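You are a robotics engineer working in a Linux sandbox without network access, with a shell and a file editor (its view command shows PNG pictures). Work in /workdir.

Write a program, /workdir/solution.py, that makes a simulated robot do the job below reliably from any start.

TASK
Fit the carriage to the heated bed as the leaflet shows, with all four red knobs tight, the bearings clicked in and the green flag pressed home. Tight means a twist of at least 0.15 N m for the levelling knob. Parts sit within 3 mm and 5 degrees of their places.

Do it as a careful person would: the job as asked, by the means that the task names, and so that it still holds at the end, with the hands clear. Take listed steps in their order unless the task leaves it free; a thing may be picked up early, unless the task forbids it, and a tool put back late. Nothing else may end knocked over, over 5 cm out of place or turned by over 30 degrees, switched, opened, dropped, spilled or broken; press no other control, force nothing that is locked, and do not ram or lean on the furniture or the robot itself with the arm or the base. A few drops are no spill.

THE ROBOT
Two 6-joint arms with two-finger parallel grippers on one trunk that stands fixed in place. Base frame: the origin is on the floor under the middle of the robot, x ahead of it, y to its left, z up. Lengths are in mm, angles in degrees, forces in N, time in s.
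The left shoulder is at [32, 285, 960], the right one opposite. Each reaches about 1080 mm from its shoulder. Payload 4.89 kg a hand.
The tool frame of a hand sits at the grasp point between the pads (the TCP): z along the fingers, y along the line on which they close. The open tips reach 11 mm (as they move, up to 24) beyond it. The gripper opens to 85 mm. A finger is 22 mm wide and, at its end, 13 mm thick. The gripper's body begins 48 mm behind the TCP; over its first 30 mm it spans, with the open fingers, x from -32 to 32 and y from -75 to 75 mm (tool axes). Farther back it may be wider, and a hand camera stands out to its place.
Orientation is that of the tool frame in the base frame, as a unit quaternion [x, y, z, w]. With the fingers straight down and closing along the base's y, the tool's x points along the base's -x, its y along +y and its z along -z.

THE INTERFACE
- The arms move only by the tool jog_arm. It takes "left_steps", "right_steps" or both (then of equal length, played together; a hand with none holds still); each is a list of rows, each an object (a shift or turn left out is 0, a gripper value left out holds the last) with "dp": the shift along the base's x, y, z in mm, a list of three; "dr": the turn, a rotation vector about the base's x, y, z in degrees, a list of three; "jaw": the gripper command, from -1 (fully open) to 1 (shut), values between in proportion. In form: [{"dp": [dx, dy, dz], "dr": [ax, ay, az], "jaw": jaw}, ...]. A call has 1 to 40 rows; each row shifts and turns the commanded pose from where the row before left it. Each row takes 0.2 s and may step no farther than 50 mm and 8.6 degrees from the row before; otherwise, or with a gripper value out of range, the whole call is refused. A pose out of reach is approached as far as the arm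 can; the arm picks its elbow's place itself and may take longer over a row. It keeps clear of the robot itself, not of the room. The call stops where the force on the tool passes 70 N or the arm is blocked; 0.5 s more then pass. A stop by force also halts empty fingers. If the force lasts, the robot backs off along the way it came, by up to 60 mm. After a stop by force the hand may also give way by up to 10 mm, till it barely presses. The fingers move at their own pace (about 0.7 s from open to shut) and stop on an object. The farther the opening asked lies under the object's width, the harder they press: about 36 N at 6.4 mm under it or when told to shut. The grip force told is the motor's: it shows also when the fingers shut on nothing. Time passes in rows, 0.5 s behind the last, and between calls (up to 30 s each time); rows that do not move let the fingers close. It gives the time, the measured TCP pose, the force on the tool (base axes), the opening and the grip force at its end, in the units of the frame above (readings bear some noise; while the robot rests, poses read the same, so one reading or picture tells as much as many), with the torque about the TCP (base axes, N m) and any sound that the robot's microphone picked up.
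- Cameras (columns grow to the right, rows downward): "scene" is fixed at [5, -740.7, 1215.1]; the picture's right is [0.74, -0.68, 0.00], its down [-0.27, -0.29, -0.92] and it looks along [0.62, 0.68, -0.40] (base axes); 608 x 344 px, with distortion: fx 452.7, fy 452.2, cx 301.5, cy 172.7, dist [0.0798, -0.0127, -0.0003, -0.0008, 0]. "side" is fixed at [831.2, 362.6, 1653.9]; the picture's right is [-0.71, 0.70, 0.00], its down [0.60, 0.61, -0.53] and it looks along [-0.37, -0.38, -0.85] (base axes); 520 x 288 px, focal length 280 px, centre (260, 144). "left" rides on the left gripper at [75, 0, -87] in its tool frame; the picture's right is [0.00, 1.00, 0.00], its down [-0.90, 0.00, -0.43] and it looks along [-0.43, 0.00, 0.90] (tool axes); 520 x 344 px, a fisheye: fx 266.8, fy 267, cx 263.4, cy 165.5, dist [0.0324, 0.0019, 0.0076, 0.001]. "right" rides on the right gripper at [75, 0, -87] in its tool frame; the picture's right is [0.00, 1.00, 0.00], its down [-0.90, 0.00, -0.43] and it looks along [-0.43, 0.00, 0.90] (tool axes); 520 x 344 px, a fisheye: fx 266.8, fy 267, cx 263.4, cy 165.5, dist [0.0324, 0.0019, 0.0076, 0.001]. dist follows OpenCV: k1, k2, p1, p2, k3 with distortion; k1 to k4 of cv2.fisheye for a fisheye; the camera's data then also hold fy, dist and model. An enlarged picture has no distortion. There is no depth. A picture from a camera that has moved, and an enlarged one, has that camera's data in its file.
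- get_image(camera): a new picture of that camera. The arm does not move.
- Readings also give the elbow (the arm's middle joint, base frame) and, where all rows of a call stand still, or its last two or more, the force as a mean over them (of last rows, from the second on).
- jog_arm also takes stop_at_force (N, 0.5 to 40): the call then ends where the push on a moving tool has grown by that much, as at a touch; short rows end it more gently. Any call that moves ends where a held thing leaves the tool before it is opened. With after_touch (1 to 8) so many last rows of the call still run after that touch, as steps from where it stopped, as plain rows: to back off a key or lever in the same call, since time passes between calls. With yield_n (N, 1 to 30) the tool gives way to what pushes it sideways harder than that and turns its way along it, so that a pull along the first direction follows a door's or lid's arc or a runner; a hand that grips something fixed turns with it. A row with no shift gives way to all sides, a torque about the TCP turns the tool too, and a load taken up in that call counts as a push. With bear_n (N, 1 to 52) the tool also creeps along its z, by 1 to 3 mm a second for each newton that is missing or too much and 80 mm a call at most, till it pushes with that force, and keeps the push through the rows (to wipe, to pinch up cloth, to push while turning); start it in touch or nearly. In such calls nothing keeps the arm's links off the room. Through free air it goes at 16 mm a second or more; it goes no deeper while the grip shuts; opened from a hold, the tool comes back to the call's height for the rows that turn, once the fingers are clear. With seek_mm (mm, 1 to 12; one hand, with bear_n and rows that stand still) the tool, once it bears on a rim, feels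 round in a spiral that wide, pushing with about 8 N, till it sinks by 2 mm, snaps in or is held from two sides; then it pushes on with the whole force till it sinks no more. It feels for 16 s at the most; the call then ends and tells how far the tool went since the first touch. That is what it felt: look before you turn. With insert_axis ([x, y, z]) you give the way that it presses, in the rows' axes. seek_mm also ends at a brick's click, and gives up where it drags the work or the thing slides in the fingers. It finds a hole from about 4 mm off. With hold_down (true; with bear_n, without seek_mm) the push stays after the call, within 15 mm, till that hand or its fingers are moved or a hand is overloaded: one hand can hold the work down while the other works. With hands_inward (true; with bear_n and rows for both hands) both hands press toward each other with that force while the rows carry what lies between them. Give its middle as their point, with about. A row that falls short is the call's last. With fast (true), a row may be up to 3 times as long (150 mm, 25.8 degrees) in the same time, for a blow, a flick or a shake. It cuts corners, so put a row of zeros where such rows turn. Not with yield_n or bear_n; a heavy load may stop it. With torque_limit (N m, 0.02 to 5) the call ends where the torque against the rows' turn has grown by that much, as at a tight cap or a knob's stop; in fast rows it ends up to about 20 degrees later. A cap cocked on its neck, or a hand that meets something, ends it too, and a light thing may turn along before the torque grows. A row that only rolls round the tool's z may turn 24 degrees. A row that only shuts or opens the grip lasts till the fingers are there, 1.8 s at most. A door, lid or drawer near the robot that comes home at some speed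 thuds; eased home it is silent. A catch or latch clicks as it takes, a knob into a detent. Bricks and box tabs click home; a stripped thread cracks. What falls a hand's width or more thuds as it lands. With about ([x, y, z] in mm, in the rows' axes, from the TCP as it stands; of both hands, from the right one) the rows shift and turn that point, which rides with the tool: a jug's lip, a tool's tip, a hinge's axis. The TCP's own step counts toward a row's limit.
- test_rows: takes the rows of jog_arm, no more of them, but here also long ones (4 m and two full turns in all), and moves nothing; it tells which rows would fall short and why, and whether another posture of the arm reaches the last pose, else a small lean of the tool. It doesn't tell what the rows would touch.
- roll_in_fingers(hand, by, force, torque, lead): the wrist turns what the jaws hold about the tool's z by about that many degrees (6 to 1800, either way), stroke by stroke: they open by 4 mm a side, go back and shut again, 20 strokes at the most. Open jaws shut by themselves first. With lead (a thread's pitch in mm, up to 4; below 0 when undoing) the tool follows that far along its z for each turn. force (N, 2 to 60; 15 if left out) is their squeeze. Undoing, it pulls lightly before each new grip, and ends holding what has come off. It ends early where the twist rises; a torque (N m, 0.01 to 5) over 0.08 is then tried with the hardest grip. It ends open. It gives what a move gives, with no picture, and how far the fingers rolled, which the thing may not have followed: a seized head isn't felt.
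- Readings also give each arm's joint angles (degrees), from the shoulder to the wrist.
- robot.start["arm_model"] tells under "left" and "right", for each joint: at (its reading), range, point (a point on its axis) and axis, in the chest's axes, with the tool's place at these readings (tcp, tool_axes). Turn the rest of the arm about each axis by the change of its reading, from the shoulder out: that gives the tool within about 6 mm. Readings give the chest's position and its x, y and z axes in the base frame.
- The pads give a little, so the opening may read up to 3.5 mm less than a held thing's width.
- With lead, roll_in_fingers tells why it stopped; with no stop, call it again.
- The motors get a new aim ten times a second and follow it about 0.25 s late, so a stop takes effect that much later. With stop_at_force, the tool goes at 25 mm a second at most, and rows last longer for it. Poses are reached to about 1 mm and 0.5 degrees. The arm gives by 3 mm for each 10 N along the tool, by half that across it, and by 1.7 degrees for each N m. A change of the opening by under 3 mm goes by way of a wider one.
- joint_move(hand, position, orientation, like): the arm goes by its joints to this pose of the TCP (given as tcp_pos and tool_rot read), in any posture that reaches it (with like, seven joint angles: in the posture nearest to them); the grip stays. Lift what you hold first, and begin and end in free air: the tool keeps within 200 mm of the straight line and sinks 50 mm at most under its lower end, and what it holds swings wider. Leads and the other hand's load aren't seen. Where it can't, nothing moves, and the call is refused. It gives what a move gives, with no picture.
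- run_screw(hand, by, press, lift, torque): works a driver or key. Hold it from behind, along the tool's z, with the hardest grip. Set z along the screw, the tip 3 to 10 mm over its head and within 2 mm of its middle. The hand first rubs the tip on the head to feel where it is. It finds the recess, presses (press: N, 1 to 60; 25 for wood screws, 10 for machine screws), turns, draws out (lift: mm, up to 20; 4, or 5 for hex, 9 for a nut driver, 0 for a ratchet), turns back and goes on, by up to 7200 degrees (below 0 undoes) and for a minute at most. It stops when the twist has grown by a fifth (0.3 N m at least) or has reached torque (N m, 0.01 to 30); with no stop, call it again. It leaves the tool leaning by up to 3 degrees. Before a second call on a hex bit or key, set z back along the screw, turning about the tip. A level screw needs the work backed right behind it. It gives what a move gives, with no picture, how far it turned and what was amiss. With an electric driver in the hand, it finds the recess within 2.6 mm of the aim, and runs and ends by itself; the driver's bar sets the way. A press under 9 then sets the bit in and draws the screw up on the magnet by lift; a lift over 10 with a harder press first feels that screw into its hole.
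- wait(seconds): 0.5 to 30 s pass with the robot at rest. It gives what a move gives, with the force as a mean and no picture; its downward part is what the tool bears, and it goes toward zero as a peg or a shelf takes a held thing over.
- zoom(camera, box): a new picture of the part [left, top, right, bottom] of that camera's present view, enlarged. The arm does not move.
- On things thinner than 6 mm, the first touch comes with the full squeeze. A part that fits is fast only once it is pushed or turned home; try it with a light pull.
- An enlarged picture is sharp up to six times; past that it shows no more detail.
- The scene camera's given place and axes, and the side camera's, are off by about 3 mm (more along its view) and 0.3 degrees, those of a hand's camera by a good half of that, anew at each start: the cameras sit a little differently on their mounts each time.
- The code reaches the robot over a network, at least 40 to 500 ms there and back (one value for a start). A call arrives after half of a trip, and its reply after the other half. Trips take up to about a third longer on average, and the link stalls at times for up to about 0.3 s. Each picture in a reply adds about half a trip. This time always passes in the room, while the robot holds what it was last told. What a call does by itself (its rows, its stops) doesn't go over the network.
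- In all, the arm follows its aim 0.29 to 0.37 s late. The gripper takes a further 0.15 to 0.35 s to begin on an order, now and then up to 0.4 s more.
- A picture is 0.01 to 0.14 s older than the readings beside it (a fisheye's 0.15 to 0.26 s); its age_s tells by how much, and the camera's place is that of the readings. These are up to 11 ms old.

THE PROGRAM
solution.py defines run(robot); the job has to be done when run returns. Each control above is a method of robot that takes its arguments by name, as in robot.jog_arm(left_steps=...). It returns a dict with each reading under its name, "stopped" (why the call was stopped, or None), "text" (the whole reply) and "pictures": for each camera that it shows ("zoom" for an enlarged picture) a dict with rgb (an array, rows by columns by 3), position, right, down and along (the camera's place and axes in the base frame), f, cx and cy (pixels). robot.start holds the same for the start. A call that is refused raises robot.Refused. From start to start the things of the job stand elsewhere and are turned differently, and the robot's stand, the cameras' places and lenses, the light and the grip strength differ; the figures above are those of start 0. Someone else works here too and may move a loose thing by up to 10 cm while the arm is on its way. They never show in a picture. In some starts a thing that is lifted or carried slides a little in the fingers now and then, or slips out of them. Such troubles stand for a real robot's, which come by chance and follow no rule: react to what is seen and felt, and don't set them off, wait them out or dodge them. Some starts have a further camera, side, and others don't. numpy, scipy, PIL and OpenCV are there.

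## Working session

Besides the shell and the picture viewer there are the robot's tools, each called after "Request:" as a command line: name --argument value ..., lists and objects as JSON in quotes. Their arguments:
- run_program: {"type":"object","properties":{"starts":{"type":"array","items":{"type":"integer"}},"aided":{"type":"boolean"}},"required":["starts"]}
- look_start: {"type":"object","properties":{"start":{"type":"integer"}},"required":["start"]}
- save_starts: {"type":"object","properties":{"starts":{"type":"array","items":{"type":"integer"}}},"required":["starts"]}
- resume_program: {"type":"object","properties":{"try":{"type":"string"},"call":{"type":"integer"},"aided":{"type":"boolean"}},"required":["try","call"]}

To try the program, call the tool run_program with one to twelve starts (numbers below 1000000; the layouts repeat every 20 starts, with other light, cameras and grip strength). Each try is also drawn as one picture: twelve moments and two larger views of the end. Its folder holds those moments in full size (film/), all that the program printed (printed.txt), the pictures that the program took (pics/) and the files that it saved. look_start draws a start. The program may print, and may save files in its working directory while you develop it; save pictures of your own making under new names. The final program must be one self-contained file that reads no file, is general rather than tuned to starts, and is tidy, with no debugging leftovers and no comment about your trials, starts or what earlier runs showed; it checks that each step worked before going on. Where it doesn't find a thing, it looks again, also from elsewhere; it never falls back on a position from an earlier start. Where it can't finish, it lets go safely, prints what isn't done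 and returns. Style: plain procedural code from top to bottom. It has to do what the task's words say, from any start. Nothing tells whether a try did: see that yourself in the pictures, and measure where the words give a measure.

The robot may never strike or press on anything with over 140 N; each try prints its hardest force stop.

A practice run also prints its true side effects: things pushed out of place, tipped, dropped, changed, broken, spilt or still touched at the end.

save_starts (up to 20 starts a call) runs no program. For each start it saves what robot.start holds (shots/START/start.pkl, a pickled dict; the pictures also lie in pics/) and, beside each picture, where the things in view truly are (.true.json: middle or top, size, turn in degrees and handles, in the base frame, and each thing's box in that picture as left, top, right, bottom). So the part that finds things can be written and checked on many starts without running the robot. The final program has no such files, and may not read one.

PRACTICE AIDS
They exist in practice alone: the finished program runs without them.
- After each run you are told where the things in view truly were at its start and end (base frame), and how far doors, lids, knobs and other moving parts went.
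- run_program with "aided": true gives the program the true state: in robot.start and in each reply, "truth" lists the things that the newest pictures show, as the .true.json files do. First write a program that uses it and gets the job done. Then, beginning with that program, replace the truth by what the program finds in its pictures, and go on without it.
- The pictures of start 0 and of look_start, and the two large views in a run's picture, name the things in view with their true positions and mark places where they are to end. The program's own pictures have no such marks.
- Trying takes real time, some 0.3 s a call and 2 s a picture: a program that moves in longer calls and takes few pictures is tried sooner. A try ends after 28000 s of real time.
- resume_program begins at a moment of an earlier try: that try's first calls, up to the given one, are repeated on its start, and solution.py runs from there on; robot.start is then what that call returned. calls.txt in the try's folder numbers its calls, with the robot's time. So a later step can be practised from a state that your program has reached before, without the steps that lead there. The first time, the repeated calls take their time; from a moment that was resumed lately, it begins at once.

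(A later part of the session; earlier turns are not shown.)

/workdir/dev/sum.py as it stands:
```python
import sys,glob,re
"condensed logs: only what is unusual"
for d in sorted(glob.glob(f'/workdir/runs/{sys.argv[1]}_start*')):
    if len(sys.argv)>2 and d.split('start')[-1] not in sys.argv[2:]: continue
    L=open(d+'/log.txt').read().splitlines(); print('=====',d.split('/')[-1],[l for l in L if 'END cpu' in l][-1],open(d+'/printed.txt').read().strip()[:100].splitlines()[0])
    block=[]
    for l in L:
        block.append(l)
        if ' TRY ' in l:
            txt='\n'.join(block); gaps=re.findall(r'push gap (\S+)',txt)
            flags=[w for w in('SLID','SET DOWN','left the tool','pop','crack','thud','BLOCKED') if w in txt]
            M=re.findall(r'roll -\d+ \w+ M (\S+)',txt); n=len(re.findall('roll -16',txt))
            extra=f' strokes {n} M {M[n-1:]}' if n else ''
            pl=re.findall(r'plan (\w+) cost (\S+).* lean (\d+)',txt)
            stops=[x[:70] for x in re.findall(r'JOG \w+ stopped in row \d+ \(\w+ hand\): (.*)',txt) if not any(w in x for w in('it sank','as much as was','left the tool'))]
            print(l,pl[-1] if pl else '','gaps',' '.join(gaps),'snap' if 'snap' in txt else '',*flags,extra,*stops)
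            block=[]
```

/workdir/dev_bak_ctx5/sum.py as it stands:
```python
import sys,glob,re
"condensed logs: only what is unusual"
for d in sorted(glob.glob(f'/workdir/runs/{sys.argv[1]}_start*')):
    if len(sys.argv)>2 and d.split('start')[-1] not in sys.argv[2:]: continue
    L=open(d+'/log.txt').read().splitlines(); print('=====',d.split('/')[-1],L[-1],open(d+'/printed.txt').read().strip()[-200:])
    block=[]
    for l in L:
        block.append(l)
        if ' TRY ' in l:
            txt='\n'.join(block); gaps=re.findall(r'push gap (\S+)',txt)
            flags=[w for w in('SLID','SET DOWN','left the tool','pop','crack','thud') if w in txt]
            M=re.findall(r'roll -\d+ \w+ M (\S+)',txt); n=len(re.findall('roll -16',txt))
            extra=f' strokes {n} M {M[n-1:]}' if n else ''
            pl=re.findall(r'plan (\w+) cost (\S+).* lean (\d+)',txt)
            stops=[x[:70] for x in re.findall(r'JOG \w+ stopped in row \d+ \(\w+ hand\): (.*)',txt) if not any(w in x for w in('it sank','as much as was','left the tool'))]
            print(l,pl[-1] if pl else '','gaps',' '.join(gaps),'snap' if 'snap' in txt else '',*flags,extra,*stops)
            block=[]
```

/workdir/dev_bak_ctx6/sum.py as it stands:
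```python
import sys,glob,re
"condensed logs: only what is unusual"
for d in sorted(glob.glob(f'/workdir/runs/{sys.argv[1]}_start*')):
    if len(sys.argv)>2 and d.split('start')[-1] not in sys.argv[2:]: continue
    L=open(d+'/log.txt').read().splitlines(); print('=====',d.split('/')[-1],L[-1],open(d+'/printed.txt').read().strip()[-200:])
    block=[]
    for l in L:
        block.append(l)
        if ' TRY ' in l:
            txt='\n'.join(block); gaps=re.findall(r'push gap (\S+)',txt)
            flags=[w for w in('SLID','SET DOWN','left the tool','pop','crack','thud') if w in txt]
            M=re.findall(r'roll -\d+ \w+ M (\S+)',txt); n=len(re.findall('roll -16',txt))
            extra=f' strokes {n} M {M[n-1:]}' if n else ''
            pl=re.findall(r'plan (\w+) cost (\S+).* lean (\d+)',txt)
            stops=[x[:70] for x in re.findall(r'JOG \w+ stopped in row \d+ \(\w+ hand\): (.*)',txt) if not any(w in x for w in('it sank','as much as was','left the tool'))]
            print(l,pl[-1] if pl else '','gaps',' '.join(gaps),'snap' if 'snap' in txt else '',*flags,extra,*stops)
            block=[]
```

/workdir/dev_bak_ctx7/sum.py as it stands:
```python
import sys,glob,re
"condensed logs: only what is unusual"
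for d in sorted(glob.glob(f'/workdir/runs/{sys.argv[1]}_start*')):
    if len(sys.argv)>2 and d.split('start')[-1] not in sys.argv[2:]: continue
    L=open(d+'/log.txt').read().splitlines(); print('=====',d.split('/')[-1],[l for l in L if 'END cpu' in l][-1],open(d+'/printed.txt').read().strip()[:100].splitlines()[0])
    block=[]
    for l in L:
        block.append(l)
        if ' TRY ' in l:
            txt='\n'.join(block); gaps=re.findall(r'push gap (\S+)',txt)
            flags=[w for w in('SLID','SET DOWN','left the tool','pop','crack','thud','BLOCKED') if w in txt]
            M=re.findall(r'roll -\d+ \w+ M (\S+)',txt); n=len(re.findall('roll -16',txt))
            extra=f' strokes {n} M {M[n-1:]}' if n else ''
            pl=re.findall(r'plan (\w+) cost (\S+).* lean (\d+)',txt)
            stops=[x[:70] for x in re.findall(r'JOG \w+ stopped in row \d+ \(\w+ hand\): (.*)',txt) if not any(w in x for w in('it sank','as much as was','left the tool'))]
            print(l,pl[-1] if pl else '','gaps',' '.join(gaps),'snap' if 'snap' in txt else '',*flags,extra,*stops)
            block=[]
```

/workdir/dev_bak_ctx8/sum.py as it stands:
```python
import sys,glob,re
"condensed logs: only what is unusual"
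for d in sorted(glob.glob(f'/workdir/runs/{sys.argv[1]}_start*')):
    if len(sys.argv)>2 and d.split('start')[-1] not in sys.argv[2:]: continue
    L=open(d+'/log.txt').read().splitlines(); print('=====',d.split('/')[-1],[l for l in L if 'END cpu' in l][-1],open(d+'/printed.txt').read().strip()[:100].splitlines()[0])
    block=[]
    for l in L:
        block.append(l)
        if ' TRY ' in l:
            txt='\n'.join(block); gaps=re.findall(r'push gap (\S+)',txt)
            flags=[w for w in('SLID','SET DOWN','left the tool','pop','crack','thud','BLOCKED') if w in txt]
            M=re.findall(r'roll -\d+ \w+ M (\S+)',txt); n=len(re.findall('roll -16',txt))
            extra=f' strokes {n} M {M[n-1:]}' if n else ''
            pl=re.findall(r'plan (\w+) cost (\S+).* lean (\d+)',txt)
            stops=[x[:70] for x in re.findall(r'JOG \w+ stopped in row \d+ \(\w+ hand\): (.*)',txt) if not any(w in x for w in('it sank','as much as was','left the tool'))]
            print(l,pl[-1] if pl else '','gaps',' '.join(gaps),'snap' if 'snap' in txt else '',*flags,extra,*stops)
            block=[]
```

Request:
run_program --starts '[199,180,181,182,183,184,185,189,190,191,192,207]'

```text
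start 199: the program ran to its end; ended at 1685 s after 810 calls; force stops 0; side effects: none; picture: runs/033_start199/film.png
truly, at the start (base frame, mm): strain relief middle [588.0, -325.0, 748.0], turned -74.0 degrees; short spacer middle [374.0, -265.0, 747.0], turned 179.0 degrees; long spacer middle [413.0, -214.0, 749.0], turned -32.0 degrees; long spacer middle [618.0, -155.0, 749.0], turned -24.0 degrees; long spacer middle [611.0, -249.0, 749.0], turned 54.0 degrees; bed carriage middle [380.0, 157.0, 751.0], turned -1.0 degrees; linear bearing middle [579.0, -164.0, 753.0], turned -76.0 degrees; linear bearing middle [559.0, -38.0, 755.0], turned -89.0 degrees; linear bearing middle [555.0, 119.0, 747.0], turned -165.0 degrees; levelling knob middle [359.0, -366.0, 745.0], turned -57.0 degrees; levelling knob middle [288.0, -347.0, 745.0], turned 141.0 degrees; levelling knob middle [506.0, -301.0, 745.0], turned 48.0 degrees; levelling knob middle [307.0, -261.0, 745.0], turned 82.0 degrees; end stop flag middle [268.0, -19.0, 758.0], turned -155.0 degrees; heated bed middle [395.0, -80.0, 761.0], turned -90.0 degrees; bearing rest middle [560.0, -66.0, 749.0], turned -89.0 degrees
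truly, at the end (base frame, mm): strain relief middle [474.0, -12.0, 754.0], turned -90.0 degrees; short spacer middle [473.0, -2.0, 757.0], turned -85.0 degrees; long spacer middle [473.0, -158.0, 755.0], turned -61.0 degrees; long spacer middle [317.0, -159.0, 755.0], turned -13.0 degrees; long spacer middle [317.0, -2.0, 755.0], turned 110.0 degrees; bed carriage middle [395.0, -80.0, 775.0], turned -90.0 degrees; linear bearing middle [429.0, -48.0, 777.0], turned -90.0 degrees; linear bearing middle [429.0, -112.0, 778.0], turned -90.0 degrees; linear bearing middle [361.0, -80.0, 778.0], turned 90.0 degrees; levelling knob middle [316.0, -2.0, 773.0], turned -59.0 degrees; levelling knob middle [473.0, -158.0, 773.0], turned 107.0 degrees; levelling knob middle [317.0, -158.0, 773.0], turned 43.0 degrees; levelling knob middle [472.0, -2.0, 773.0], turned 127.0 degrees; end stop flag middle [373.0, -30.0, 787.0], turned -90.0 degrees; gear train base middle [360.0, 630.0, 779.0], turned -90.0 degrees; bridge pillar middle [488.0, 580.0, 764.0], turned 90.0 degrees
All parts are fitted.

start 180: the program ran to its end; ended at 1879 s after 792 calls; force stops 0; side effects: none; picture: runs/033_start180/film.png
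truly, at the start (base frame, mm): strain relief middle [566.0, 245.0, 748.0], turned -90.0 degrees; short spacer middle [669.0, -127.0, 747.0], turned -117.0 degrees; long spacer middle [332.0, -199.0, 749.0], turned 62.0 degrees; long spacer middle [422.0, -113.0, 749.0], turned 120.0 degrees; long spacer middle [476.0, -297.0, 749.0], turned 11.0 degrees; bed carriage middle [435.0, 269.0, 751.0], turned 175.0 degrees; linear bearing middle [688.0, 281.0, 747.0], turned -78.0 degrees; linear bearing middle [613.0, -110.0, 747.0], turned 106.0 degrees; linear bearing middle [671.0, -15.0, 747.0], turned -84.0 degrees; levelling knob middle [383.0, -188.0, 745.0], turned 18.0 degrees; levelling knob middle [402.0, -267.0, 745.0], turned 31.0 degrees; levelling knob middle [491.0, -191.0, 745.0], turned 167.0 degrees; levelling knob middle [598.0, -298.0, 745.0], turned -42.0 degrees; end stop flag middle [624.0, 83.0, 766.0], turned -165.0 degrees; thumb nut middle [600.0, 510.0, 746.0], turned 90.0 degrees; gear spacer middle [525.0, 495.0, 744.0], turned 90.0 degrees
truly, at the end (base frame, mm): strain relief middle [524.0, 89.0, 754.0], turned -90.0 degrees; short spacer middle [523.0, 98.0, 757.0], turned -26.0 degrees; long spacer middle [367.0, -58.0, 755.0], turned 79.0 degrees; long spacer middle [522.0, -58.0, 755.0], turned 128.0 degrees; long spacer middle [367.0, 98.0, 755.0], turned 11.0 degrees; bed carriage middle [445.0, 19.0, 775.0], turned -90.0 degrees; linear bearing middle [411.0, 20.0, 778.0], turned -90.0 degrees; linear bearing middle [479.0, -13.0, 778.0], turned 89.0 degrees; linear bearing middle [479.0, 51.0, 777.0], turned -90.0 degrees; levelling knob middle [367.0, -58.0, 773.0], turned -10.0 degrees; levelling knob middle [523.0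, -58.0, 773.0], turned 7.0 degrees; levelling knob middle [523.0, 98.0, 773.0], turned -26.0 degrees; levelling knob middle [367.0, 98.0, 773.0], turned -66.0 degrees; end stop flag middle [423.0, 70.0, 787.0], turned 90.0 degrees; double gear middle [375.0, 530.0, 749.0], turned -59.0 degrees; gear train base middle [410.0, 730.0, 779.0], turned -90.0 degrees
All parts are fitted.

start 181: the program ran to its end; ended at 1743 s after 841 calls; force stops 0; side effects: none; picture: runs/033_start181/film.png
truly, at the start (base frame, mm): strain relief middle [559.0, -299.0, 748.0], turned -60.0 degrees; short spacer middle [334.0, -208.0, 747.0], turned 41.0 degrees; long spacer middle [723.0, -333.0, 749.0], turned 64.0 degrees; long spacer middle [363.0, -246.0, 749.0], turned 92.0 degrees; long spacer middle [681.0, 22.0, 749.0], turned -178.0 degrees; bed carriage middle [436.0, 226.0, 751.0], turned -89.0 degrees; linear bearing middle [763.0, 179.0, 747.0], turned 52.0 degrees; linear bearing middle [670.0, 242.0, 747.0], turned -83.0 degrees; linear bearing middle [566.0, 147.0, 747.0], turned -10.0 degrees; levelling knob middle [487.0, -231.0, 745.0], turned 77.0 degrees; levelling knob middle [629.0, -253.0, 745.0], turned 67.0 degrees; levelling knob middle [351.0, -308.0, 745.0], turned 2.0 degrees; levelling knob middle [391.0, -182.0, 745.0], turned 155.0 degrees; end stop flag middle [588.0, -132.0, 758.0], turned -166.0 degrees; bearing rest middle [620.0, 75.0, 749.0], turned -90.0 degrees; bed leaflet middle [809.0, -94.0, 873.0], turned -89.0 degrees
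truly, at the end (base frame, mm): strain relief middle [524.0, 39.0, 754.0], turned -90.0 degrees; short spacer middle [523.0, 47.0, 757.0], turned 125.0 degrees; long spacer middle [367.0, 47.0, 755.0], turned 57.0 degrees; long spacer middle [522.0, -109.0, 755.0], turned 145.0 degrees; long spacer middle [367.0, -109.0, 755.0], turned 134.0 degrees; bed carriage middle [444.0, -31.0, 775.0], turned -90.0 degrees; linear bearing middle [410.0, -31.0, 778.0], turned 90.0 degrees; linear bearing middle [479.0, 1.0, 777.0], turned -90.0 degrees; linear bearing middle [478.0, -63.0, 778.0], turned -90.0 degrees; levelling knob middle [367.0, -109.0, 773.0], turned 39.0 degrees; levelling knob middle [523.0, -109.0, 773.0], turned 30.0 degrees; levelling knob middle [367.0, 47.0, 773.0], turned -10.0 degrees; levelling knob middle [523.0, 47.0, 773.0], turned 130.0 degrees; end stop flag middle [423.0, 19.0, 787.0], turned -89.0 degrees; gear train base middle [410.0, 680.0, 779.0], turned -90.0 degrees; double gear middle [375.0, 480.0, 749.0], turned -59.0 degrees
All parts are fitted.

start 182: the program ran to its end; ended at 1692 s after 789 calls; force stops 0; side effects: none; picture: runs/033_start182/film.png
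truly, at the start (base frame, mm): strain relief middle [711.0, -160.0, 748.0], turned -174.0 degrees; short spacer middle [542.0, 3.0, 747.0], turned -31.0 degrees; long spacer middle [275.0, -231.0, 749.0], turned -117.0 degrees; long spacer middle [428.0, -77.0, 749.0], turned -115.0 degrees; long spacer middle [285.0, -137.0, 749.0], turned 2.0 degrees; bed carriage middle [394.0, 331.0, 751.0], turned 179.0 degrees; linear bearing middle [629.0, -92.0, 747.0], turned 143.0 degrees; linear bearing middle [600.0, 388.0, 747.0], turned -25.0 degrees; linear bearing middle [470.0, -131.0, 747.0], turned -104.0 degrees; levelling knob middle [551.0, -52.0, 745.0], turned -172.0 degrees; levelling knob middle [338.0, -111.0, 745.0], turned -115.0 degrees; levelling knob middle [559.0, -141.0, 745.0], turned -106.0 degrees; levelling knob middle [424.0, -234.0, 745.0], turned -36.0 degrees; end stop flag middle [626.0, 289.0, 758.0], turned -109.0 degrees; bearing rest middle [570.0, 175.0, 749.0], turned -90.0 degrees; bed leaflet middle [755.0, 179.0, 873.0], turned -91.0 degrees
truly, at the end (base frame, mm): strain relief middle [474.0, 139.0, 754.0], turned -90.0 degrees; short spacer middle [472.0, 148.0, 757.0], turned -22.0 degrees; long spacer middle [317.0, 148.0, 755.0], turned -115.0 degrees; long spacer middle [472.0, -8.0, 755.0], turned -94.0 degrees; long spacer middle [316.0, -9.0, 755.0], turned 61.0 degrees; bed carriage middle [395.0, 70.0, 775.0], turned -90.0 degrees; linear bearing middle [429.0, 102.0, 777.0], turned 90.0 degrees; linear bearing middle [361.0, 70.0, 778.0], turned -90.0 degrees; linear bearing middle [429.0, 38.0, 778.0], turned -90.0 degrees; levelling knob middle [316.0, -8.0, 773.0], turned -92.0 degrees; levelling knob middle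 [473.0, 148.0, 773.0], turned 55.0 degrees; levelling knob middle [472.0, -8.0, 773.0], turned 114.0 degrees; levelling knob middle [317.0, 148.0, 773.0], turned -34.0 degrees; end stop flag middle [373.0, 120.0, 787.0], turned -90.0 degrees; double gear middle [325.0, 580.0, 749.0], turned -59.0 degrees; gear spacer middle [305.0, 505.0, 753.0], turned 90.0 degrees
All parts are fitted.

start 183: the program ran to its end; ended at 1743 s after 826 calls; force stops 0; side effects: none; picture: runs/033_start183/film.png
truly, at the start (base frame, mm): strain relief middle [558.0, -140.0, 748.0], turned -177.0 degrees; short spacer middle [492.0, -155.0, 747.0], turned 6.0 degrees; long spacer middle [282.0, -337.0, 749.0], turned 69.0 degrees; long spacer middle [413.0, -366.0, 749.0], turned -167.0 degrees; long spacer middle [533.0, -218.0, 749.0], turned -29.0 degrees; bed carriage middle [325.0, 197.0, 751.0], turned -98.0 degrees; linear bearing middle [475.0, 15.0, 747.0], turned 105.0 degrees; linear bearing middle [585.0, 146.0, 747.0], turned 21.0 degrees; linear bearing middle [407.0, -242.0, 747.0], turned 83.0 degrees; levelling knob middle [252.0, -213.0, 745.0], turned -100.0 degrees; levelling knob middle [318.0, -180.0, 745.0], turned -96.0 degrees; levelling knob middle [527.0, -320.0, 745.0], turned 64.0 degrees; levelling knob middle [433.0, -314.0, 745.0], turned 23.0 degrees; end stop flag middle [598.0, 199.0, 758.0], turned -105.0 degrees; bed leaflet middle [705.0, -138.0, 873.0], turned -92.0 degrees; bearing rest middle [520.0, 75.0, 749.0], turned -90.0 degrees
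truly, at the end (base frame, mm): strain relief middle [424.0, 38.0, 754.0], turned -90.0 degrees; short spacer middle [423.0, 48.0, 757.0], turned -91.0 degrees; long spacer middle [267.0, -109.0, 755.0], turned 94.0 degrees; long spacer middle [267.0, 47.0, 755.0], turned -143.0 degrees; long spacer middle [423.0, -109.0, 755.0], turned -59.0 degrees; bed carriage middle [345.0, -31.0, 775.0], turned -90.0 degrees; linear bearing middle [379.0, -63.0, 778.0], turned 90.0 degrees; linear bearing middle [311.0, -30.0, 778.0], turned -90.0 degrees; linear bearing middle [379.0, 1.0, 777.0], turned 90.0 degrees; levelling knob middle [267.0, -108.0, 773.0], turned -171.0 degrees; levelling knob middle [423.0, 48.0, 773.0], turned -163.0 degrees; levelling knob middle [267.0, 48.0, 773.0], turned 63.0 degrees; levelling knob middle [423.0, -108.0, 773.0], turned 97.0 degrees; end stop flag middle [323.0, 19.0, 787.0], turned 90.0 degrees; bridge pillar middle [438.0, 630.0, 764.0], turned 90.0 degrees; bridge pillar middle [438.0, 590.0, 764.0], turned 90.0 degrees
All parts are fitted.

start 184: the program ran to its end; ended at 1948 s after 800 calls; force stops 0; side effects: none; picture: runs/033_start184/film.png
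truly, at the start (base frame, mm): strain relief middle [506.0, -115.0, 748.0], turned 11.0 degrees; short spacer middle [427.0, -254.0, 747.0], turned 150.0 degrees; long spacer middle [232.0, -329.0, 749.0], turned 45.0 degrees; long spacer middle [439.0, -180.0, 749.0], turned -148.0 degrees; long spacer middle [224.0, -370.0, 749.0], turned 69.0 degrees; bed carriage middle [351.0, 228.0, 751.0], turned 20.0 degrees; linear bearing middle [656.0, 208.0, 747.0], turned 142.0 degrees; linear bearing middle [472.0, 71.0, 747.0], turned 86.0 degrees; linear bearing middle [456.0, -21.0, 747.0], turned -80.0 degrees; levelling knob middle [253.0, -232.0, 745.0], turned -1.0 degrees; levelling knob middle [503.0, -183.0, 745.0], turned -107.0 degrees; levelling knob middle [342.0, -253.0, 745.0], turned -74.0 degrees; levelling knob middle [324.0, -336.0, 745.0], turned 44.0 degrees; end stop flag middle [550.0, -251.0, 758.0], turned 67.0 degrees; bearing rest middle [534.0, 87.0, 749.0], turned -89.0 degrees; bed leaflet middle [711.0, -137.0, 873.0], turned -101.0 degrees
truly, at the end (base frame, mm): strain relief middle [424.0, 39.0, 754.0], turned -91.0 degrees; short spacer middle [423.0, 47.0, 757.0], turned -111.0 degrees; long spacer middle [267.0, -108.0, 755.0], turned 46.0 degrees; long spacer middle [423.0, -109.0, 755.0], turned -65.0 degrees; long spacer middle [267.0, 47.0, 755.0], turned 102.0 degrees; bed carriage middle [346.0, -30.0, 775.0], turned -90.0 degrees; linear bearing middle [312.0, -30.0, 778.0], turned -90.0 degrees; linear bearing middle [380.0, 2.0, 777.0], turned 90.0 degrees; linear bearing middle [380.0, -62.0, 778.0], turned -90.0 degrees; levelling knob middle [267.0, -108.0, 773.0], turned -29.0 degrees; levelling knob middle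 [423.0, 48.0, 773.0], turned -166.0 degrees; levelling knob middle [423.0, -108.0, 773.0], turned -128.0 degrees; levelling knob middle [267.0, 48.0, 773.0], turned -5.0 degrees; end stop flag middle [324.0, 20.0, 787.0], turned 90.0 degrees; bridge pillar middle [438.0, 630.0, 764.0], turned 90.0 degrees; bridge pillar middle [438.0, 590.0, 764.0], turned 90.0 degrees
All parts are fitted.

start 185: the program ran to its end; ended at 1594 s after 777 calls; force stops 0; side effects: none; picture: runs/033_start185/film.png
truly, at the start (base frame, mm): strain relief middle [578.0, -196.0, 748.0], turned -96.0 degrees; short spacer middle [213.0, -224.0, 747.0], turned 146.0 degrees; long spacer middle [365.0, -292.0, 749.0], turned 69.0 degrees; long spacer middle [302.0, -252.0, 749.0], turned -98.0 degrees; long spacer middle [481.0, -209.0, 749.0], turned -92.0 degrees; bed carriage middle [349.0, 184.0, 751.0], turned 79.0 degrees; linear bearing middle [479.0, -9.0, 747.0], turned -68.0 degrees; linear bearing middle [589.0, 181.0, 748.0], turned -25.0 degrees; linear bearing middle [488.0, -124.0, 747.0], turned -37.0 degrees; levelling knob middle [446.0, -290.0, 745.0], turned -70.0 degrees; levelling knob middle [291.0, -308.0, 745.0], turned -55.0 degrees; levelling knob middle [519.0, -315.0, 745.0], turned -157.0 degrees; levelling knob middle [387.0, -376.0, 745.0], turned 130.0 degrees; end stop flag middle [542.0, 201.0, 758.0], turned 61.0 degrees; bed leaflet middle [731.0, -93.0, 873.0], turned -97.0 degrees; bearing rest middle [546.0, 23.0, 749.0], turned -82.0 degrees
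truly, at the end (base frame, mm): strain relief middle [424.0, -11.0, 754.0], turned -90.0 degrees; short spacer middle [423.0, -2.0, 757.0], turned -136.0 degrees; long spacer middle [267.0, -2.0, 755.0], turned 151.0 degrees; long spacer middle [423.0, -158.0, 755.0], turned -127.0 degrees; long spacer middle [267.0, -158.0, 755.0], turned -77.0 degrees; bed carriage middle [345.0, -80.0, 775.0], turned -90.0 degrees; linear bearing middle [379.0, -48.0, 777.0], turned -90.0 degrees; linear bearing middle [311.0, -80.0, 778.0], turned 90.0 degrees; linear bearing middle [379.0, -112.0, 778.0], turned 90.0 degrees; levelling knob middle [423.0, -2.0, 773.0], turned -85.0 degrees; levelling knob middle [267.0, -158.0, 773.0], turned -76.0 degrees; levelling knob middle [423.0, -158.0, 773.0], turned 169.0 degrees; levelling knob middle [267.0, -2.0, 773.0], turned -77.0 degrees; end stop flag middle [323.0, -30.0, 787.0], turned 90.0 degrees; gear train base middle [310.0, 630.0, 779.0], turned -90.0 degrees; bridge pillar middle [438.0, 580.0, 764.0], turned 90.0 degrees
All parts are fitted.

start 189: the program ran to its end; ended at 1670 s after 765 calls; force stops 0; side effects: none; picture: runs/033_start189/film.png
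truly, at the start (base frame, mm): strain relief middle [624.0, -106.0, 748.0], turned 178.0 degrees; short spacer middle [619.0, -24.0, 747.0], turned 67.0 degrees; long spacer middle [355.0, -73.0, 749.0], turned 98.0 degrees; long spacer middle [319.0, 84.0, 749.0], turned 99.0 degrees; long spacer middle [532.0, -69.0, 749.0], turned 79.0 degrees; bed carriage middle [428.0, 335.0, 751.0], turned -87.0 degrees; linear bearing middle [503.0, 215.0, 747.0], turned -3.0 degrees; linear bearing middle [662.0, 59.0, 747.0], turned 100.0 degrees; linear bearing middle [560.0, 272.0, 747.0], turned 116.0 degrees; levelling knob middle [523.0, -172.0, 745.0], turned 158.0 degrees; levelling knob middle [623.0, -163.0, 745.0], turned -53.0 degrees; levelling knob middle [449.0, -111.0, 745.0], turned -162.0 degrees; levelling knob middle [353.0, -164.0, 745.0], turned 177.0 degrees; end stop flag middle [692.0, -40.0, 758.0], turned 88.0 degrees; bearing rest middle [620.0, 175.0, 749.0], turned -90.0 degrees; bed leaflet middle [794.0, 195.0, 873.0], turned -90.0 degrees
truly, at the end (base frame, mm): strain relief middle [524.0, 138.0, 754.0], turned -90.0 degrees; short spacer middle [523.0, 147.0, 757.0], turned -154.0 degrees; long spacer middle [367.0, 147.0, 755.0], turned 139.0 degrees; long spacer middle [522.0, -9.0, 755.0], turned 83.0 degrees; long spacer middle [367.0, -9.0, 755.0], turned -34.0 degrees; bed carriage middle [445.0, 69.0, 775.0], turned -90.0 degrees; linear bearing middle [411.0, 69.0, 778.0], turned -89.0 degrees; linear bearing middle [479.0, 37.0, 778.0], turned 90.0 degrees; linear bearing middle [479.0, 101.0, 777.0], turned 90.0 degrees; levelling knob middle [523.0, -9.0, 773.0], turned 139.0 degrees; levelling knob middle [367.0,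 147.0, 773.0], turned -57.0 degrees; levelling knob middle [523.0, 147.0, 773.0], turned 2.0 degrees; levelling knob middle [367.0, -9.0, 773.0], turned 165.0 degrees; end stop flag middle [424.0, 119.0, 787.0], turned 90.0 degrees; double gear middle [375.0, 580.0, 749.0], turned -59.0 degrees; gear spacer middle [355.0, 505.0, 753.0], turned 90.0 degrees
All parts are fitted.

start 190: the program ran to its end; ended at 1676 s after 822 calls; force stops 0; side effects: none; picture: runs/033_start190/film.png
truly, at the start (base frame, mm): strain relief middle [599.0, -157.0, 748.0], turned 84.0 degrees; short spacer middle [514.0, -153.0, 747.0], turned -22.0 degrees; long spacer middle [496.0, -188.0, 749.0], turned 90.0 degrees; long spacer middle [455.0, -174.0, 749.0], turned -140.0 degrees; long spacer middle [519.0, -117.0, 749.0], turned -100.0 degrees; bed carriage middle [446.0, 289.0, 751.0], turned -101.0 degrees; linear bearing middle [579.0, 82.0, 747.0], turned -57.0 degrees; linear bearing middle [598.0, -80.0, 747.0], turned 136.0 degrees; linear bearing middle [710.0, 290.0, 747.0], turned 166.0 degrees; levelling knob middle [370.0, -276.0, 745.0], turned -111.0 degrees; levelling knob middle [344.0, -187.0, 745.0], turned -49.0 degrees; levelling knob middle [584.0, -260.0, 745.0], turned -81.0 degrees; levelling knob middle [453.0, -289.0, 745.0], turned 58.0 degrees; end stop flag middle [638.0, -187.0, 758.0], turned 28.0 degrees; bearing rest middle [620.0, 125.0, 749.0], turned -90.0 degrees; heated bed middle [445.0, 20.0, 761.0], turned -90.0 degrees
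truly, at the end (base frame, mm): strain relief middle [525.0, 89.0, 754.0], turned -90.0 degrees; short spacer middle [523.0, 98.0, 757.0], turned -144.0 degrees; long spacer middle [367.0, 99.0, 755.0], turned -166.0 degrees; long spacer middle [367.0, -58.0, 755.0], turned -91.0 degrees; long spacer middle [523.0, -58.0, 755.0], turned 33.0 degrees; bed carriage middle [445.0, 20.0, 775.0], turned -90.0 degrees; linear bearing middle [479.0, -12.0, 778.0], turned -90.0 degrees; linear bearing middle [479.0, 52.0, 777.0], turned 89.0 degrees; linear bearing middle [411.0, 20.0, 778.0], turned 90.0 degrees; levelling knob middle [367.0, -58.0, 773.0], turned -124.0 degrees; levelling knob middle [523.0, 98.0, 773.0], turned -97.0 degrees; levelling knob middle [367.0, 98.0, 773.0], turned -79.0 degrees; levelling knob middle [523.0, -58.0, 773.0], turned 31.0 degrees; end stop flag middle [424.0, 70.0, 787.0], turned 90.0 degrees; double gear middle [375.0, 530.0, 749.0], turned -59.0 degrees; gear train base middle [410.0, 730.0, 779.0], turned -90.0 degrees
All parts are fitted.

start 191: the program ran to its end; ended at 1655 s after 786 calls; force stops 0; side effects: none; picture: runs/033_start191/film.png
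truly, at the start (base frame, mm): strain relief middle [500.0, -162.0, 748.0], turned 8.0 degrees; short spacer middle [563.0, -197.0, 747.0], turned 7.0 degrees; long spacer middle [409.0, -130.0, 749.0], turned -59.0 degrees; long spacer middle [305.0, -106.0, 749.0], turned 139.0 degrees; long spacer middle [617.0, -171.0, 749.0], turned 117.0 degrees; bed carriage middle [408.0, 266.0, 751.0], turned 174.0 degrees; linear bearing middle [538.0, 378.0, 747.0], turned -88.0 degrees; linear bearing middle [592.0, 319.0, 747.0], turned -41.0 degrees; linear bearing middle [541.0, 223.0, 747.0], turned -87.0 degrees; levelling knob middle [491.0, -224.0, 745.0], turned 117.0 degrees; levelling knob middle [356.0, -261.0, 745.0], turned 75.0 degrees; levelling knob middle [706.0, -192.0, 745.0], turned -71.0 degrees; levelling knob middle [427.0, -195.0, 745.0], turned -91.0 degrees; end stop flag middle [574.0, 165.0, 758.0], turned -78.0 degrees; bed leaflet middle [769.0, 102.0, 873.0], turned -88.0 degrees; bearing rest middle [620.0, 125.0, 749.0], turned -90.0 degrees
truly, at the end (base frame, mm): strain relief middle [524.0, 89.0, 754.0], turned -90.0 degrees; short spacer middle [523.0, 99.0, 757.0], turned 109.0 degrees; long spacer middle [523.0, -57.0, 755.0], turned -28.0 degrees; long spacer middle [367.0, -58.0, 755.0], turned -166.0 degrees; long spacer middle [367.0, 98.0, 755.0], turned 162.0 degrees; bed carriage middle [446.0, 21.0, 775.0], turned -90.0 degrees; linear bearing middle [412.0, 21.0, 778.0], turned 90.0 degrees; linear bearing middle [480.0, 53.0, 777.0], turned -90.0 degrees; linear bearing middle [480.0, -11.0, 778.0], turned -91.0 degrees; levelling knob middle [367.0, -57.0, 773.0], turned 96.0 degrees; levelling knob middle [523.0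, -57.0, 773.0], turned 63.0 degrees; levelling knob middle [367.0, 99.0, 773.0], turned -56.0 degrees; levelling knob middle [523.0, 99.0, 773.0], turned -27.0 degrees; end stop flag middle [424.0, 71.0, 787.0], turned -90.0 degrees; double gear middle [375.0, 530.0, 749.0], turned -59.0 degrees; gear train base middle [410.0, 730.0, 779.0], turned -90.0 degrees
All parts are fitted.

start 192: the program ran to its end; ended at 1658 s after 789 calls; force stops 0; side effects: none; picture: runs/033_start192/film.png
truly, at the start (base frame, mm): strain relief middle [601.0, -183.0, 748.0], turned -9.0 degrees; short spacer middle [576.0, -242.0, 747.0], turned -142.0 degrees; long spacer middle [529.0, -190.0, 749.0], turned -42.0 degrees; long spacer middle [653.0, -135.0, 749.0], turned -137.0 degrees; long spacer middle [374.0, -296.0, 749.0], turned -36.0 degrees; bed carriage middle [470.0, 243.0, 751.0], turned -4.0 degrees; linear bearing middle [719.0, 8.0, 747.0], turned -127.0 degrees; linear bearing middle [607.0, 152.0, 747.0], turned -161.0 degrees; linear bearing middle [385.0, -193.0, 747.0], turned -60.0 degrees; levelling knob middle [450.0, -242.0, 745.0], turned 138.0 degrees; levelling knob middle [390.0, -352.0, 745.0], turned -47.0 degrees; levelling knob middle [709.0, -288.0, 745.0], turned -113.0 degrees; levelling knob middle [614.0, -324.0, 745.0], turned -65.0 degrees; end stop flag middle [355.0, -12.0, 758.0], turned -170.0 degrees; bearing rest middle [670.0, 75.0, 749.0], turned -90.0 degrees; heated bed middle [495.0, -30.0, 761.0], turned -90.0 degrees
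truly, at the end (base frame, mm): strain relief middle [573.0, 39.0, 754.0], turned -90.0 degrees; short spacer middle [573.0, 48.0, 757.0], turned -41.0 degrees; long spacer middle [573.0, -108.0, 755.0], turned 96.0 degrees; long spacer middle [417.0, -108.0, 755.0], turned -142.0 degrees; long spacer middle [417.0, 48.0, 755.0], turned 1.0 degrees; bed carriage middle [494.0, -29.0, 775.0], turned -90.0 degrees; linear bearing middle [460.0, -29.0, 778.0], turned 90.0 degrees; linear bearing middle [528.0, 3.0, 777.0], turned 90.0 degrees; linear bearing middle [528.0, -61.0, 778.0], turned 90.0 degrees; levelling knob middle [573.0, 48.0, 773.0], turned 110.0 degrees; levelling knob middle [417.0, 48.0, 773.0], turned -42.0 degrees; levelling knob middle [573.0, -108.0, 773.0], turned -89.0 degrees; levelling knob middle [417.0, -108.0, 773.0], turned -78.0 degrees; end stop flag middle [472.0, 21.0, 787.0], turned -90.0 degrees; gear train base middle [460.0, 680.0, 779.0], turned -90.0 degrees; double gear middle [425.0, 480.0, 749.0], turned -59.0 degrees
All parts are fitted.

start 207: the program ran to its end; ended at 2006 s after 828 calls; force stops 0; side effects: none; picture: runs/033_start207/film.png
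truly, at the start (base frame, mm): strain relief middle [672.0, -218.0, 748.0], turned 7.0 degrees; short spacer middle [478.0, -228.0, 747.0], turned -123.0 degrees; long spacer middle [488.0, -66.0, 749.0], turned -11.0 degrees; long spacer middle [517.0, -132.0, 749.0], turned 93.0 degrees; long spacer middle [582.0, -50.0, 749.0], turned 69.0 degrees; bed carriage middle [424.0, 328.0, 751.0], turned 45.0 degrees; linear bearing middle [666.0, 260.0, 747.0], turned 125.0 degrees; linear bearing middle [584.0, 270.0, 747.0], turned 107.0 degrees; linear bearing middle [579.0, 159.0, 750.0], turned 140.0 degrees; levelling knob middle [458.0, -132.0, 745.0], turned -45.0 degrees; levelling knob middle [355.0, -192.0, 745.0], turned 139.0 degrees; levelling knob middle [672.0, -162.0, 745.0], turned -108.0 degrees; levelling knob middle [655.0, -12.0, 745.0], turned -91.0 degrees; end stop flag middle [632.0, 163.0, 764.0], turned -172.0 degrees; bearing rest middle [620.0, 175.0, 749.0], turned -90.0 degrees; bed leaflet middle [834.0, 118.0, 873.0], turned -85.0 degrees
truly, at the end (base frame, mm): strain relief middle [524.0, 139.0, 754.0], turned -90.0 degrees; short spacer middle [523.0, 148.0, 757.0], turned -32.0 degrees; long spacer middle [522.0, -7.0, 755.0], turned -22.0 degrees; long spacer middle [366.0, 148.0, 755.0], turned -178.0 degrees; long spacer middle [367.0, -7.0, 755.0], turned 27.0 degrees; bed carriage middle [445.0, 71.0, 775.0], turned -90.0 degrees; linear bearing middle [411.0, 71.0, 778.0], turned 90.0 degrees; linear bearing middle [479.0, 103.0, 777.0], turned 90.0 degrees; linear bearing middle [479.0, 39.0, 778.0], turned 90.0 degrees; levelling knob middle [523.0, 148.0, 773.0], turned -74.0 degrees; levelling knob middle [523.0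, -8.0, 773.0], turned 112.0 degrees; levelling knob middle [367.0, 148.0, 773.0], turned -165.0 degrees; levelling knob middle [367.0, -8.0, 773.0], turned -170.0 degrees; end stop flag middle [423.0, 121.0, 787.0], turned -90.0 degrees; double gear middle [375.0, 580.0, 749.0], turned -59.0 degrees; gear spacer middle [355.0, 505.0, 753.0], turned 90.0 degrees
All parts are fitted.
```

```bash
cd /workdir; python3 dev/sum.py 033 | grep -E "=====|FAILED|SLID|SET DOWN|left the tool|pop|crack|thud|BLOCKED" | cut -c1-220; grep -h "calibrate .* False" runs/033*/log.txt
```

```text
===== 033_start180 1879 END cpu 100 clicks 4 All parts are fitted.
===== 033_start181 1742 END cpu 110 clicks 4 All parts are fitted.
461 TRY carriage FAILED ('left', '0.8', '0') gaps   left the tool 
558 TRY carriage ok ('left', '2.8', '0') gaps 17.1 16.4 8.8 -1.8  SLID 
1516 TRY bearing ok ('left', '4.4', '0') gaps 5.8 3.9 -0.5 snap SLID pop 
===== 033_start182 1692 END cpu 82 clicks 4 All parts are fitted.
===== 033_start183 1743 END cpu 104 clicks 4 All parts are fitted.
252 TRY short spacer ok ('right', '4.2', '0') gaps 27.3 -2.6  SLID 
392 TRY long spacer FAILED ('right', '1.9', '0') gaps   
===== 033_start184 1948 END cpu 135 clicks 4 All parts are fitted.
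1362 TRY knob ok ('right', '1.3', '0') gaps -1.6  SLID  strokes 8 M ['-0.19', '0.2', '0.16', '0.17', '0.15', '0.11', '0.3']
1772 TRY bearing ok ('left', '10.8', '32') gaps 0.1 0.7 snap SLID 
===== 033_start185 1594 END cpu 104 clicks 4 All parts are fitted.
190 TRY strain relief ok ('right', '3.9', '0') gaps 32.9 -3.2  SLID 
466 TRY carriage ok ('left', '1.7', '0') gaps 0.1  SLID 
===== 033_start189 1670 END cpu 109 clicks 4 All parts are fitted.
383 TRY long spacer FAILED ('left', '2.5', '0') gaps   
===== 033_start190 1676 END cpu 96 clicks 4 All parts are fitted.
499 TRY knob FAILED ('right', '0.8', '0') gaps   
1605 TRY bearing ok ('left', '7.4', '10') gaps -0.1 0.0 snap pop 
===== 033_start191 1654 END cpu 93 clicks 4 All parts are fitted.
1372 TRY knob ok ('right', '1.4', '0') gaps -0.9  SLID  strokes 8 M ['-0.26', '0.19', '0.31']
===== 033_start192 1658 END cpu 95 clicks 4 All parts are fitted.
===== 033_start199 1685 END cpu 101 clicks 4 All parts are fitted.
1614 TRY bearing ok ('left', '4.5', '0') gaps 0.6 -0.1 snap pop 
===== 033_start207 2006 END cpu 114 clicks 4 All parts are fitted.
1136 TRY knob ok ('left', '1.4', '0') gaps -0.5  SLID  strokes 9 M ['0.15', '0.01', '0.08', '0.11', '0.14', '0.19', '0.22', '0.16', '-0.13', '0.29']
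```

View /workdir/runs/033_start184/film.png

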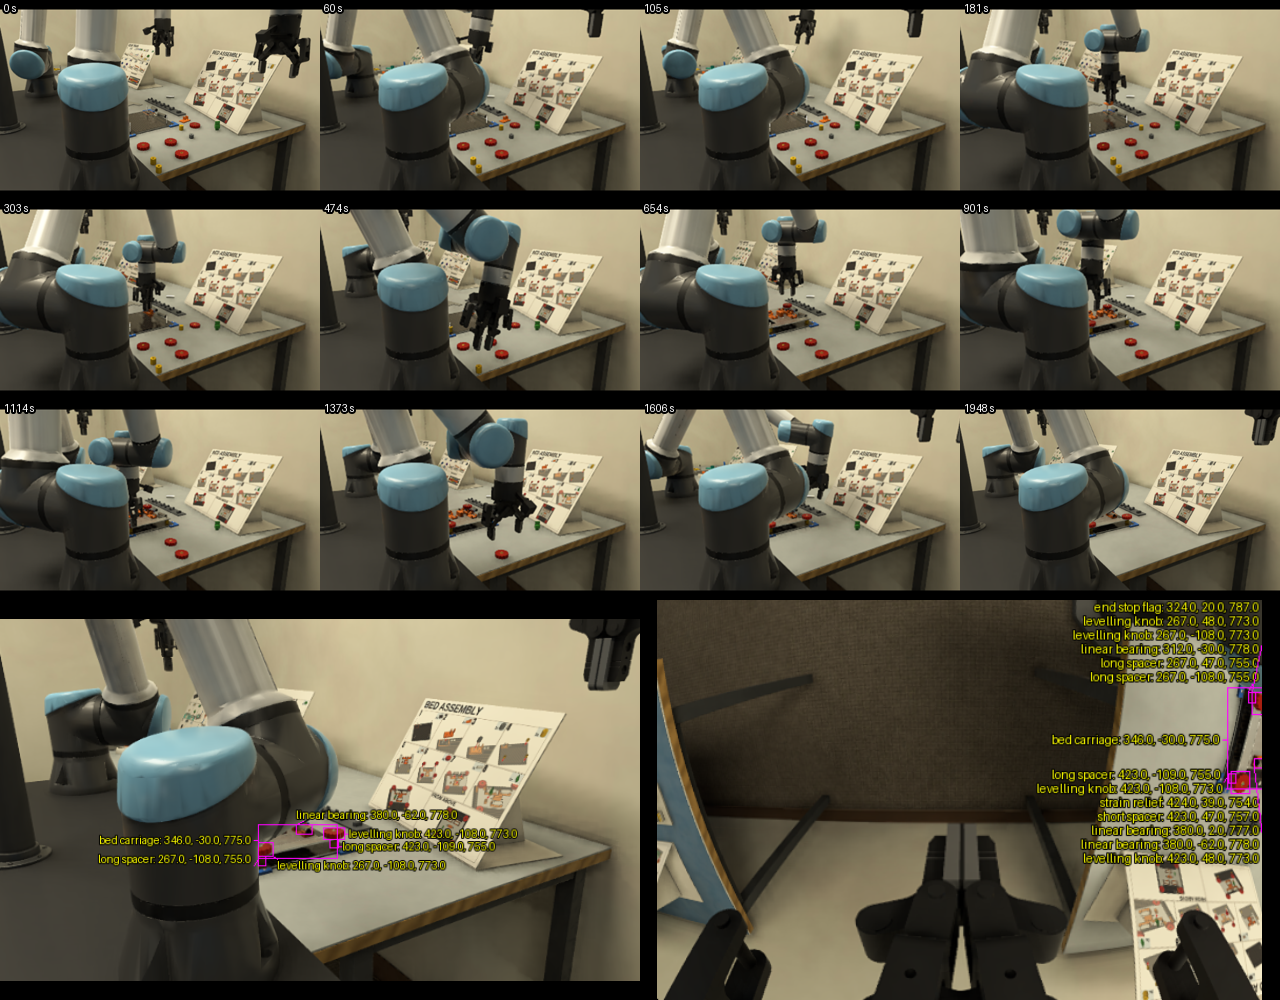

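```bash
cd /workdir; awk '$1>=405 && $1<=560' runs/033_start181/log.txt | cut -c1-260; echo; awk '$1>=1455 && $1<=1520' runs/033_start181/log.txt | cut -c1-260; echo;  awk '$1>=1565 && $1<=1606' runs/033_start190/log.txt | cut -c1-220; echo; awk '$1>=1575 && $1<=1615' runs/033_start199/log.txt | cut -c1-220
```

```text
416   push gap -0.6 xy [-0.7,-0.0] F [-0.56, -0.26, -0.11] clicks 0
422     seen_on_seat #51 share 0.95 col 1.00
422   seated long spacer [-0.9,-0.5,-0.0]
422 TRY long spacer ok
436   locate carriage #53 sc 0.70 True [436.3,226.0,739.9][0.0,-0.0,-89.3] top 761.7 cpu 4
436   plan left cost 0.8 w 36 open 47 lean 0 at [436.3,226.0,771.7] cpu 0
444     pick_up #54 share 0.94 col 1.00
448     pick_up #55 share 0.84 col 1.00
457     JOG left the held thing left the tool; the commanded pose is now the measured one [] [436.4,225.7,814.2] open 0.0 F [1.3, 0.3, 0.3]
461   pick False open 47.2
461 TRY carriage FAILED
466   stock #56 cpu 4 [('ca', 0.68), ('kn', 0.69), ('kn', 0.64), ('kn', 0.61), ('kn', 0.4), ('fl', 0.51), ('be', 0.36), ('be', 0.34), ('be', 0.22)]
475   locate carriage #58 sc 0.68 True [436.0,223.5,739.9][0.0,-0.0,-89.9] top 761.7 cpu 3
475   plan left cost 2.8 w 36 open 47 lean 0 at [436.0,223.5,771.7] cpu 0
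482     pick_up #59 share 0.93 col 1.00
486     pick_up #60 share 0.81 col 1.00
494   pick True open 35.9
498   inhand #61 steady 0.43 SLID to [-0.1,-0.3,4.2][0.1,0.3,0.0] d [1.4,-0.1,0.0][0.2,0.3,0.1]
498   base #62 1.00 [2.0,-0.2,0.0][-0.0,0.0,0.0]
510   push gap 17.1 xy [-0.3,0.4] F [0.17, -0.06, -2.76] clicks 0
528     JOG left  ['the left tool went since the first touch: [-0.9, -0.1, -0.7]'] [442.7,-32.3,816.7] open 35.9 F [0.8, 0.1, 2.8]
529   push gap 16.4 xy [-1.8,0.3] F [-0.01, 0.29, 5.24] clicks 0
533   inhand #63 steady 0.77  d [-0.1,0.7,-0.1][-0.2,0.5,-0.2]
533   base #64 0.96 [0.0,-0.2,0.0][-0.0,0.0,0.0]
546   push gap 8.8 xy [-1.4,1.1] F [0.04, 0.03, -2.65] clicks 0
551     JOG left it sank and bears again, or is held from two sides; the commanded pose is now the measured one ['the left tool went since the first touch: [1.8, 1.6, -9.6]'] [443.9,-29.8,798.4] open 35.9 F [-0.1, 0.2, -1.7]
552   push gap -1.8 xy [0.4,2.5] F [0.09, 0.92, 3.62] clicks 0
558     seen_on_seat #65 share 0.89 col 1.00
558   seated carriage [-0.5,1.0,-0.0]
558 TRY carriage ok

1462   locate bearing #87 sc 0.34 True [566.9,146.9,747.4][-121.8,11.2,121.8] top 754.9 cpu 1
1462   plan left cost 4.4 w 15 open 26 lean 0 at [566.9,146.9,766.6] cpu 0
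1467     pick_up #88 share 0.94 col 1.00
1470     pick_up #89 share 0.97 col 1.00
1478   pick True open 14.9
1483   inhand #90 steady 0.76 SLID to [1.8,-0.7,0.0][0.0,0.2,-0.1] d [2.0,-0.5,0.0][-0.0,0.2,0.6]
1483   base #91 0.83 [0.1,-0.1,0.0][-0.0,-0.0,0.0]
1494   push gap 5.8 xy [-0.4,0.6] F [0.03, 0.09, -0.31] clicks 0
1496     JOG left it sank and bears again, or is held from two sides; the commanded pose is now the measured one ['the left tool went since the first touch: [-0.5, 1.1, -1.7]', 'heard: snap'] [477.9,-63.1,799.7] open 14.9 F [-0.5, -0.3, 0.1]
1498   push gap 3.9 xy [-0.8,1.7] F [-2.63, 2.85, 6.22] clicks 1
1501     JOG left  ['heard: pop'] [477.9,-63.1,799.7] open 20.8 F [-1.1, 0.2, -0.1]
1514     JOG left touch ['heard: snap'] [478.4,-62.2,808.3] open 0.3 F [-0.9, -0.3, 0.8]
1514   push gap -0.5 xy [1.1,-0.7] F [0.13, -0.3, 0.06] clicks 1
1516   press_home True
1516   click_in True 1
1516 TRY bearing ok

1569   pick True open 14.9
1575   inhand #100 steady 0.85  d [0.1,-0.3,0.0][0.0,-0.1,0.0]
1575   base #101 0.72 [0.1,-0.4,0.0][0.0,0.0,-0.0]
1587     JOG left touch ['heard: snap'] [410.9,22.4,797.8] open 14.9 F [-0.1, -1.2, -5.6]
1587   push gap -0.1 xy [0.1,-0.2] F [-0.2, 0.07, -0.56] clicks 3
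1588     JOG left  ['heard: pop'] [411.3,23.0,800.2] open 14.9 F [0.6, -1.1, 0.1]
1604     JOG left touch ['heard: snap'] [409.8,18.8,809.1] open 0.0 F [0.5, -0.7, 0.7]
1604   push gap 0.0 xy [-0.9,-0.8] F [-0.05, -0.29, -0.04] clicks 3
1605   press_home True
1605   click_in True 3
1605 TRY bearing ok

1578   pick True open 14.6
1584   inhand #95 steady 0.89  d [-0.1,-0.0,0.0][0.0,0.4,-0.1]
1584   base #96 0.75 [-0.2,-0.4,-0.0][0.0,-0.0,0.0]
1596     JOG left touch ['heard: snap'] [361.1,-80.5,797.6] open 14.6 F [0.1, 0.0, 0.5]
1596   push gap 0.6 xy [0.5,-0.1] F [-0.07, 0.25, -0.25] clicks 3
1599     JOG left  ['heard: pop'] [361.1,-80.5,797.7] open 20.7 F [0.6, 0.1, 0.5]
1612     JOG left touch ['heard: snap'] [360.8,-79.1,808.8] open 0.1 F [-0.1, 0.2, -0.1]
1612   push gap -0.1 xy [-0.3,1.2] F [0.0, 0.02, 0.02] clicks 3
1614   press_home True
1614   click_in True 3
1614 TRY bearing ok
```

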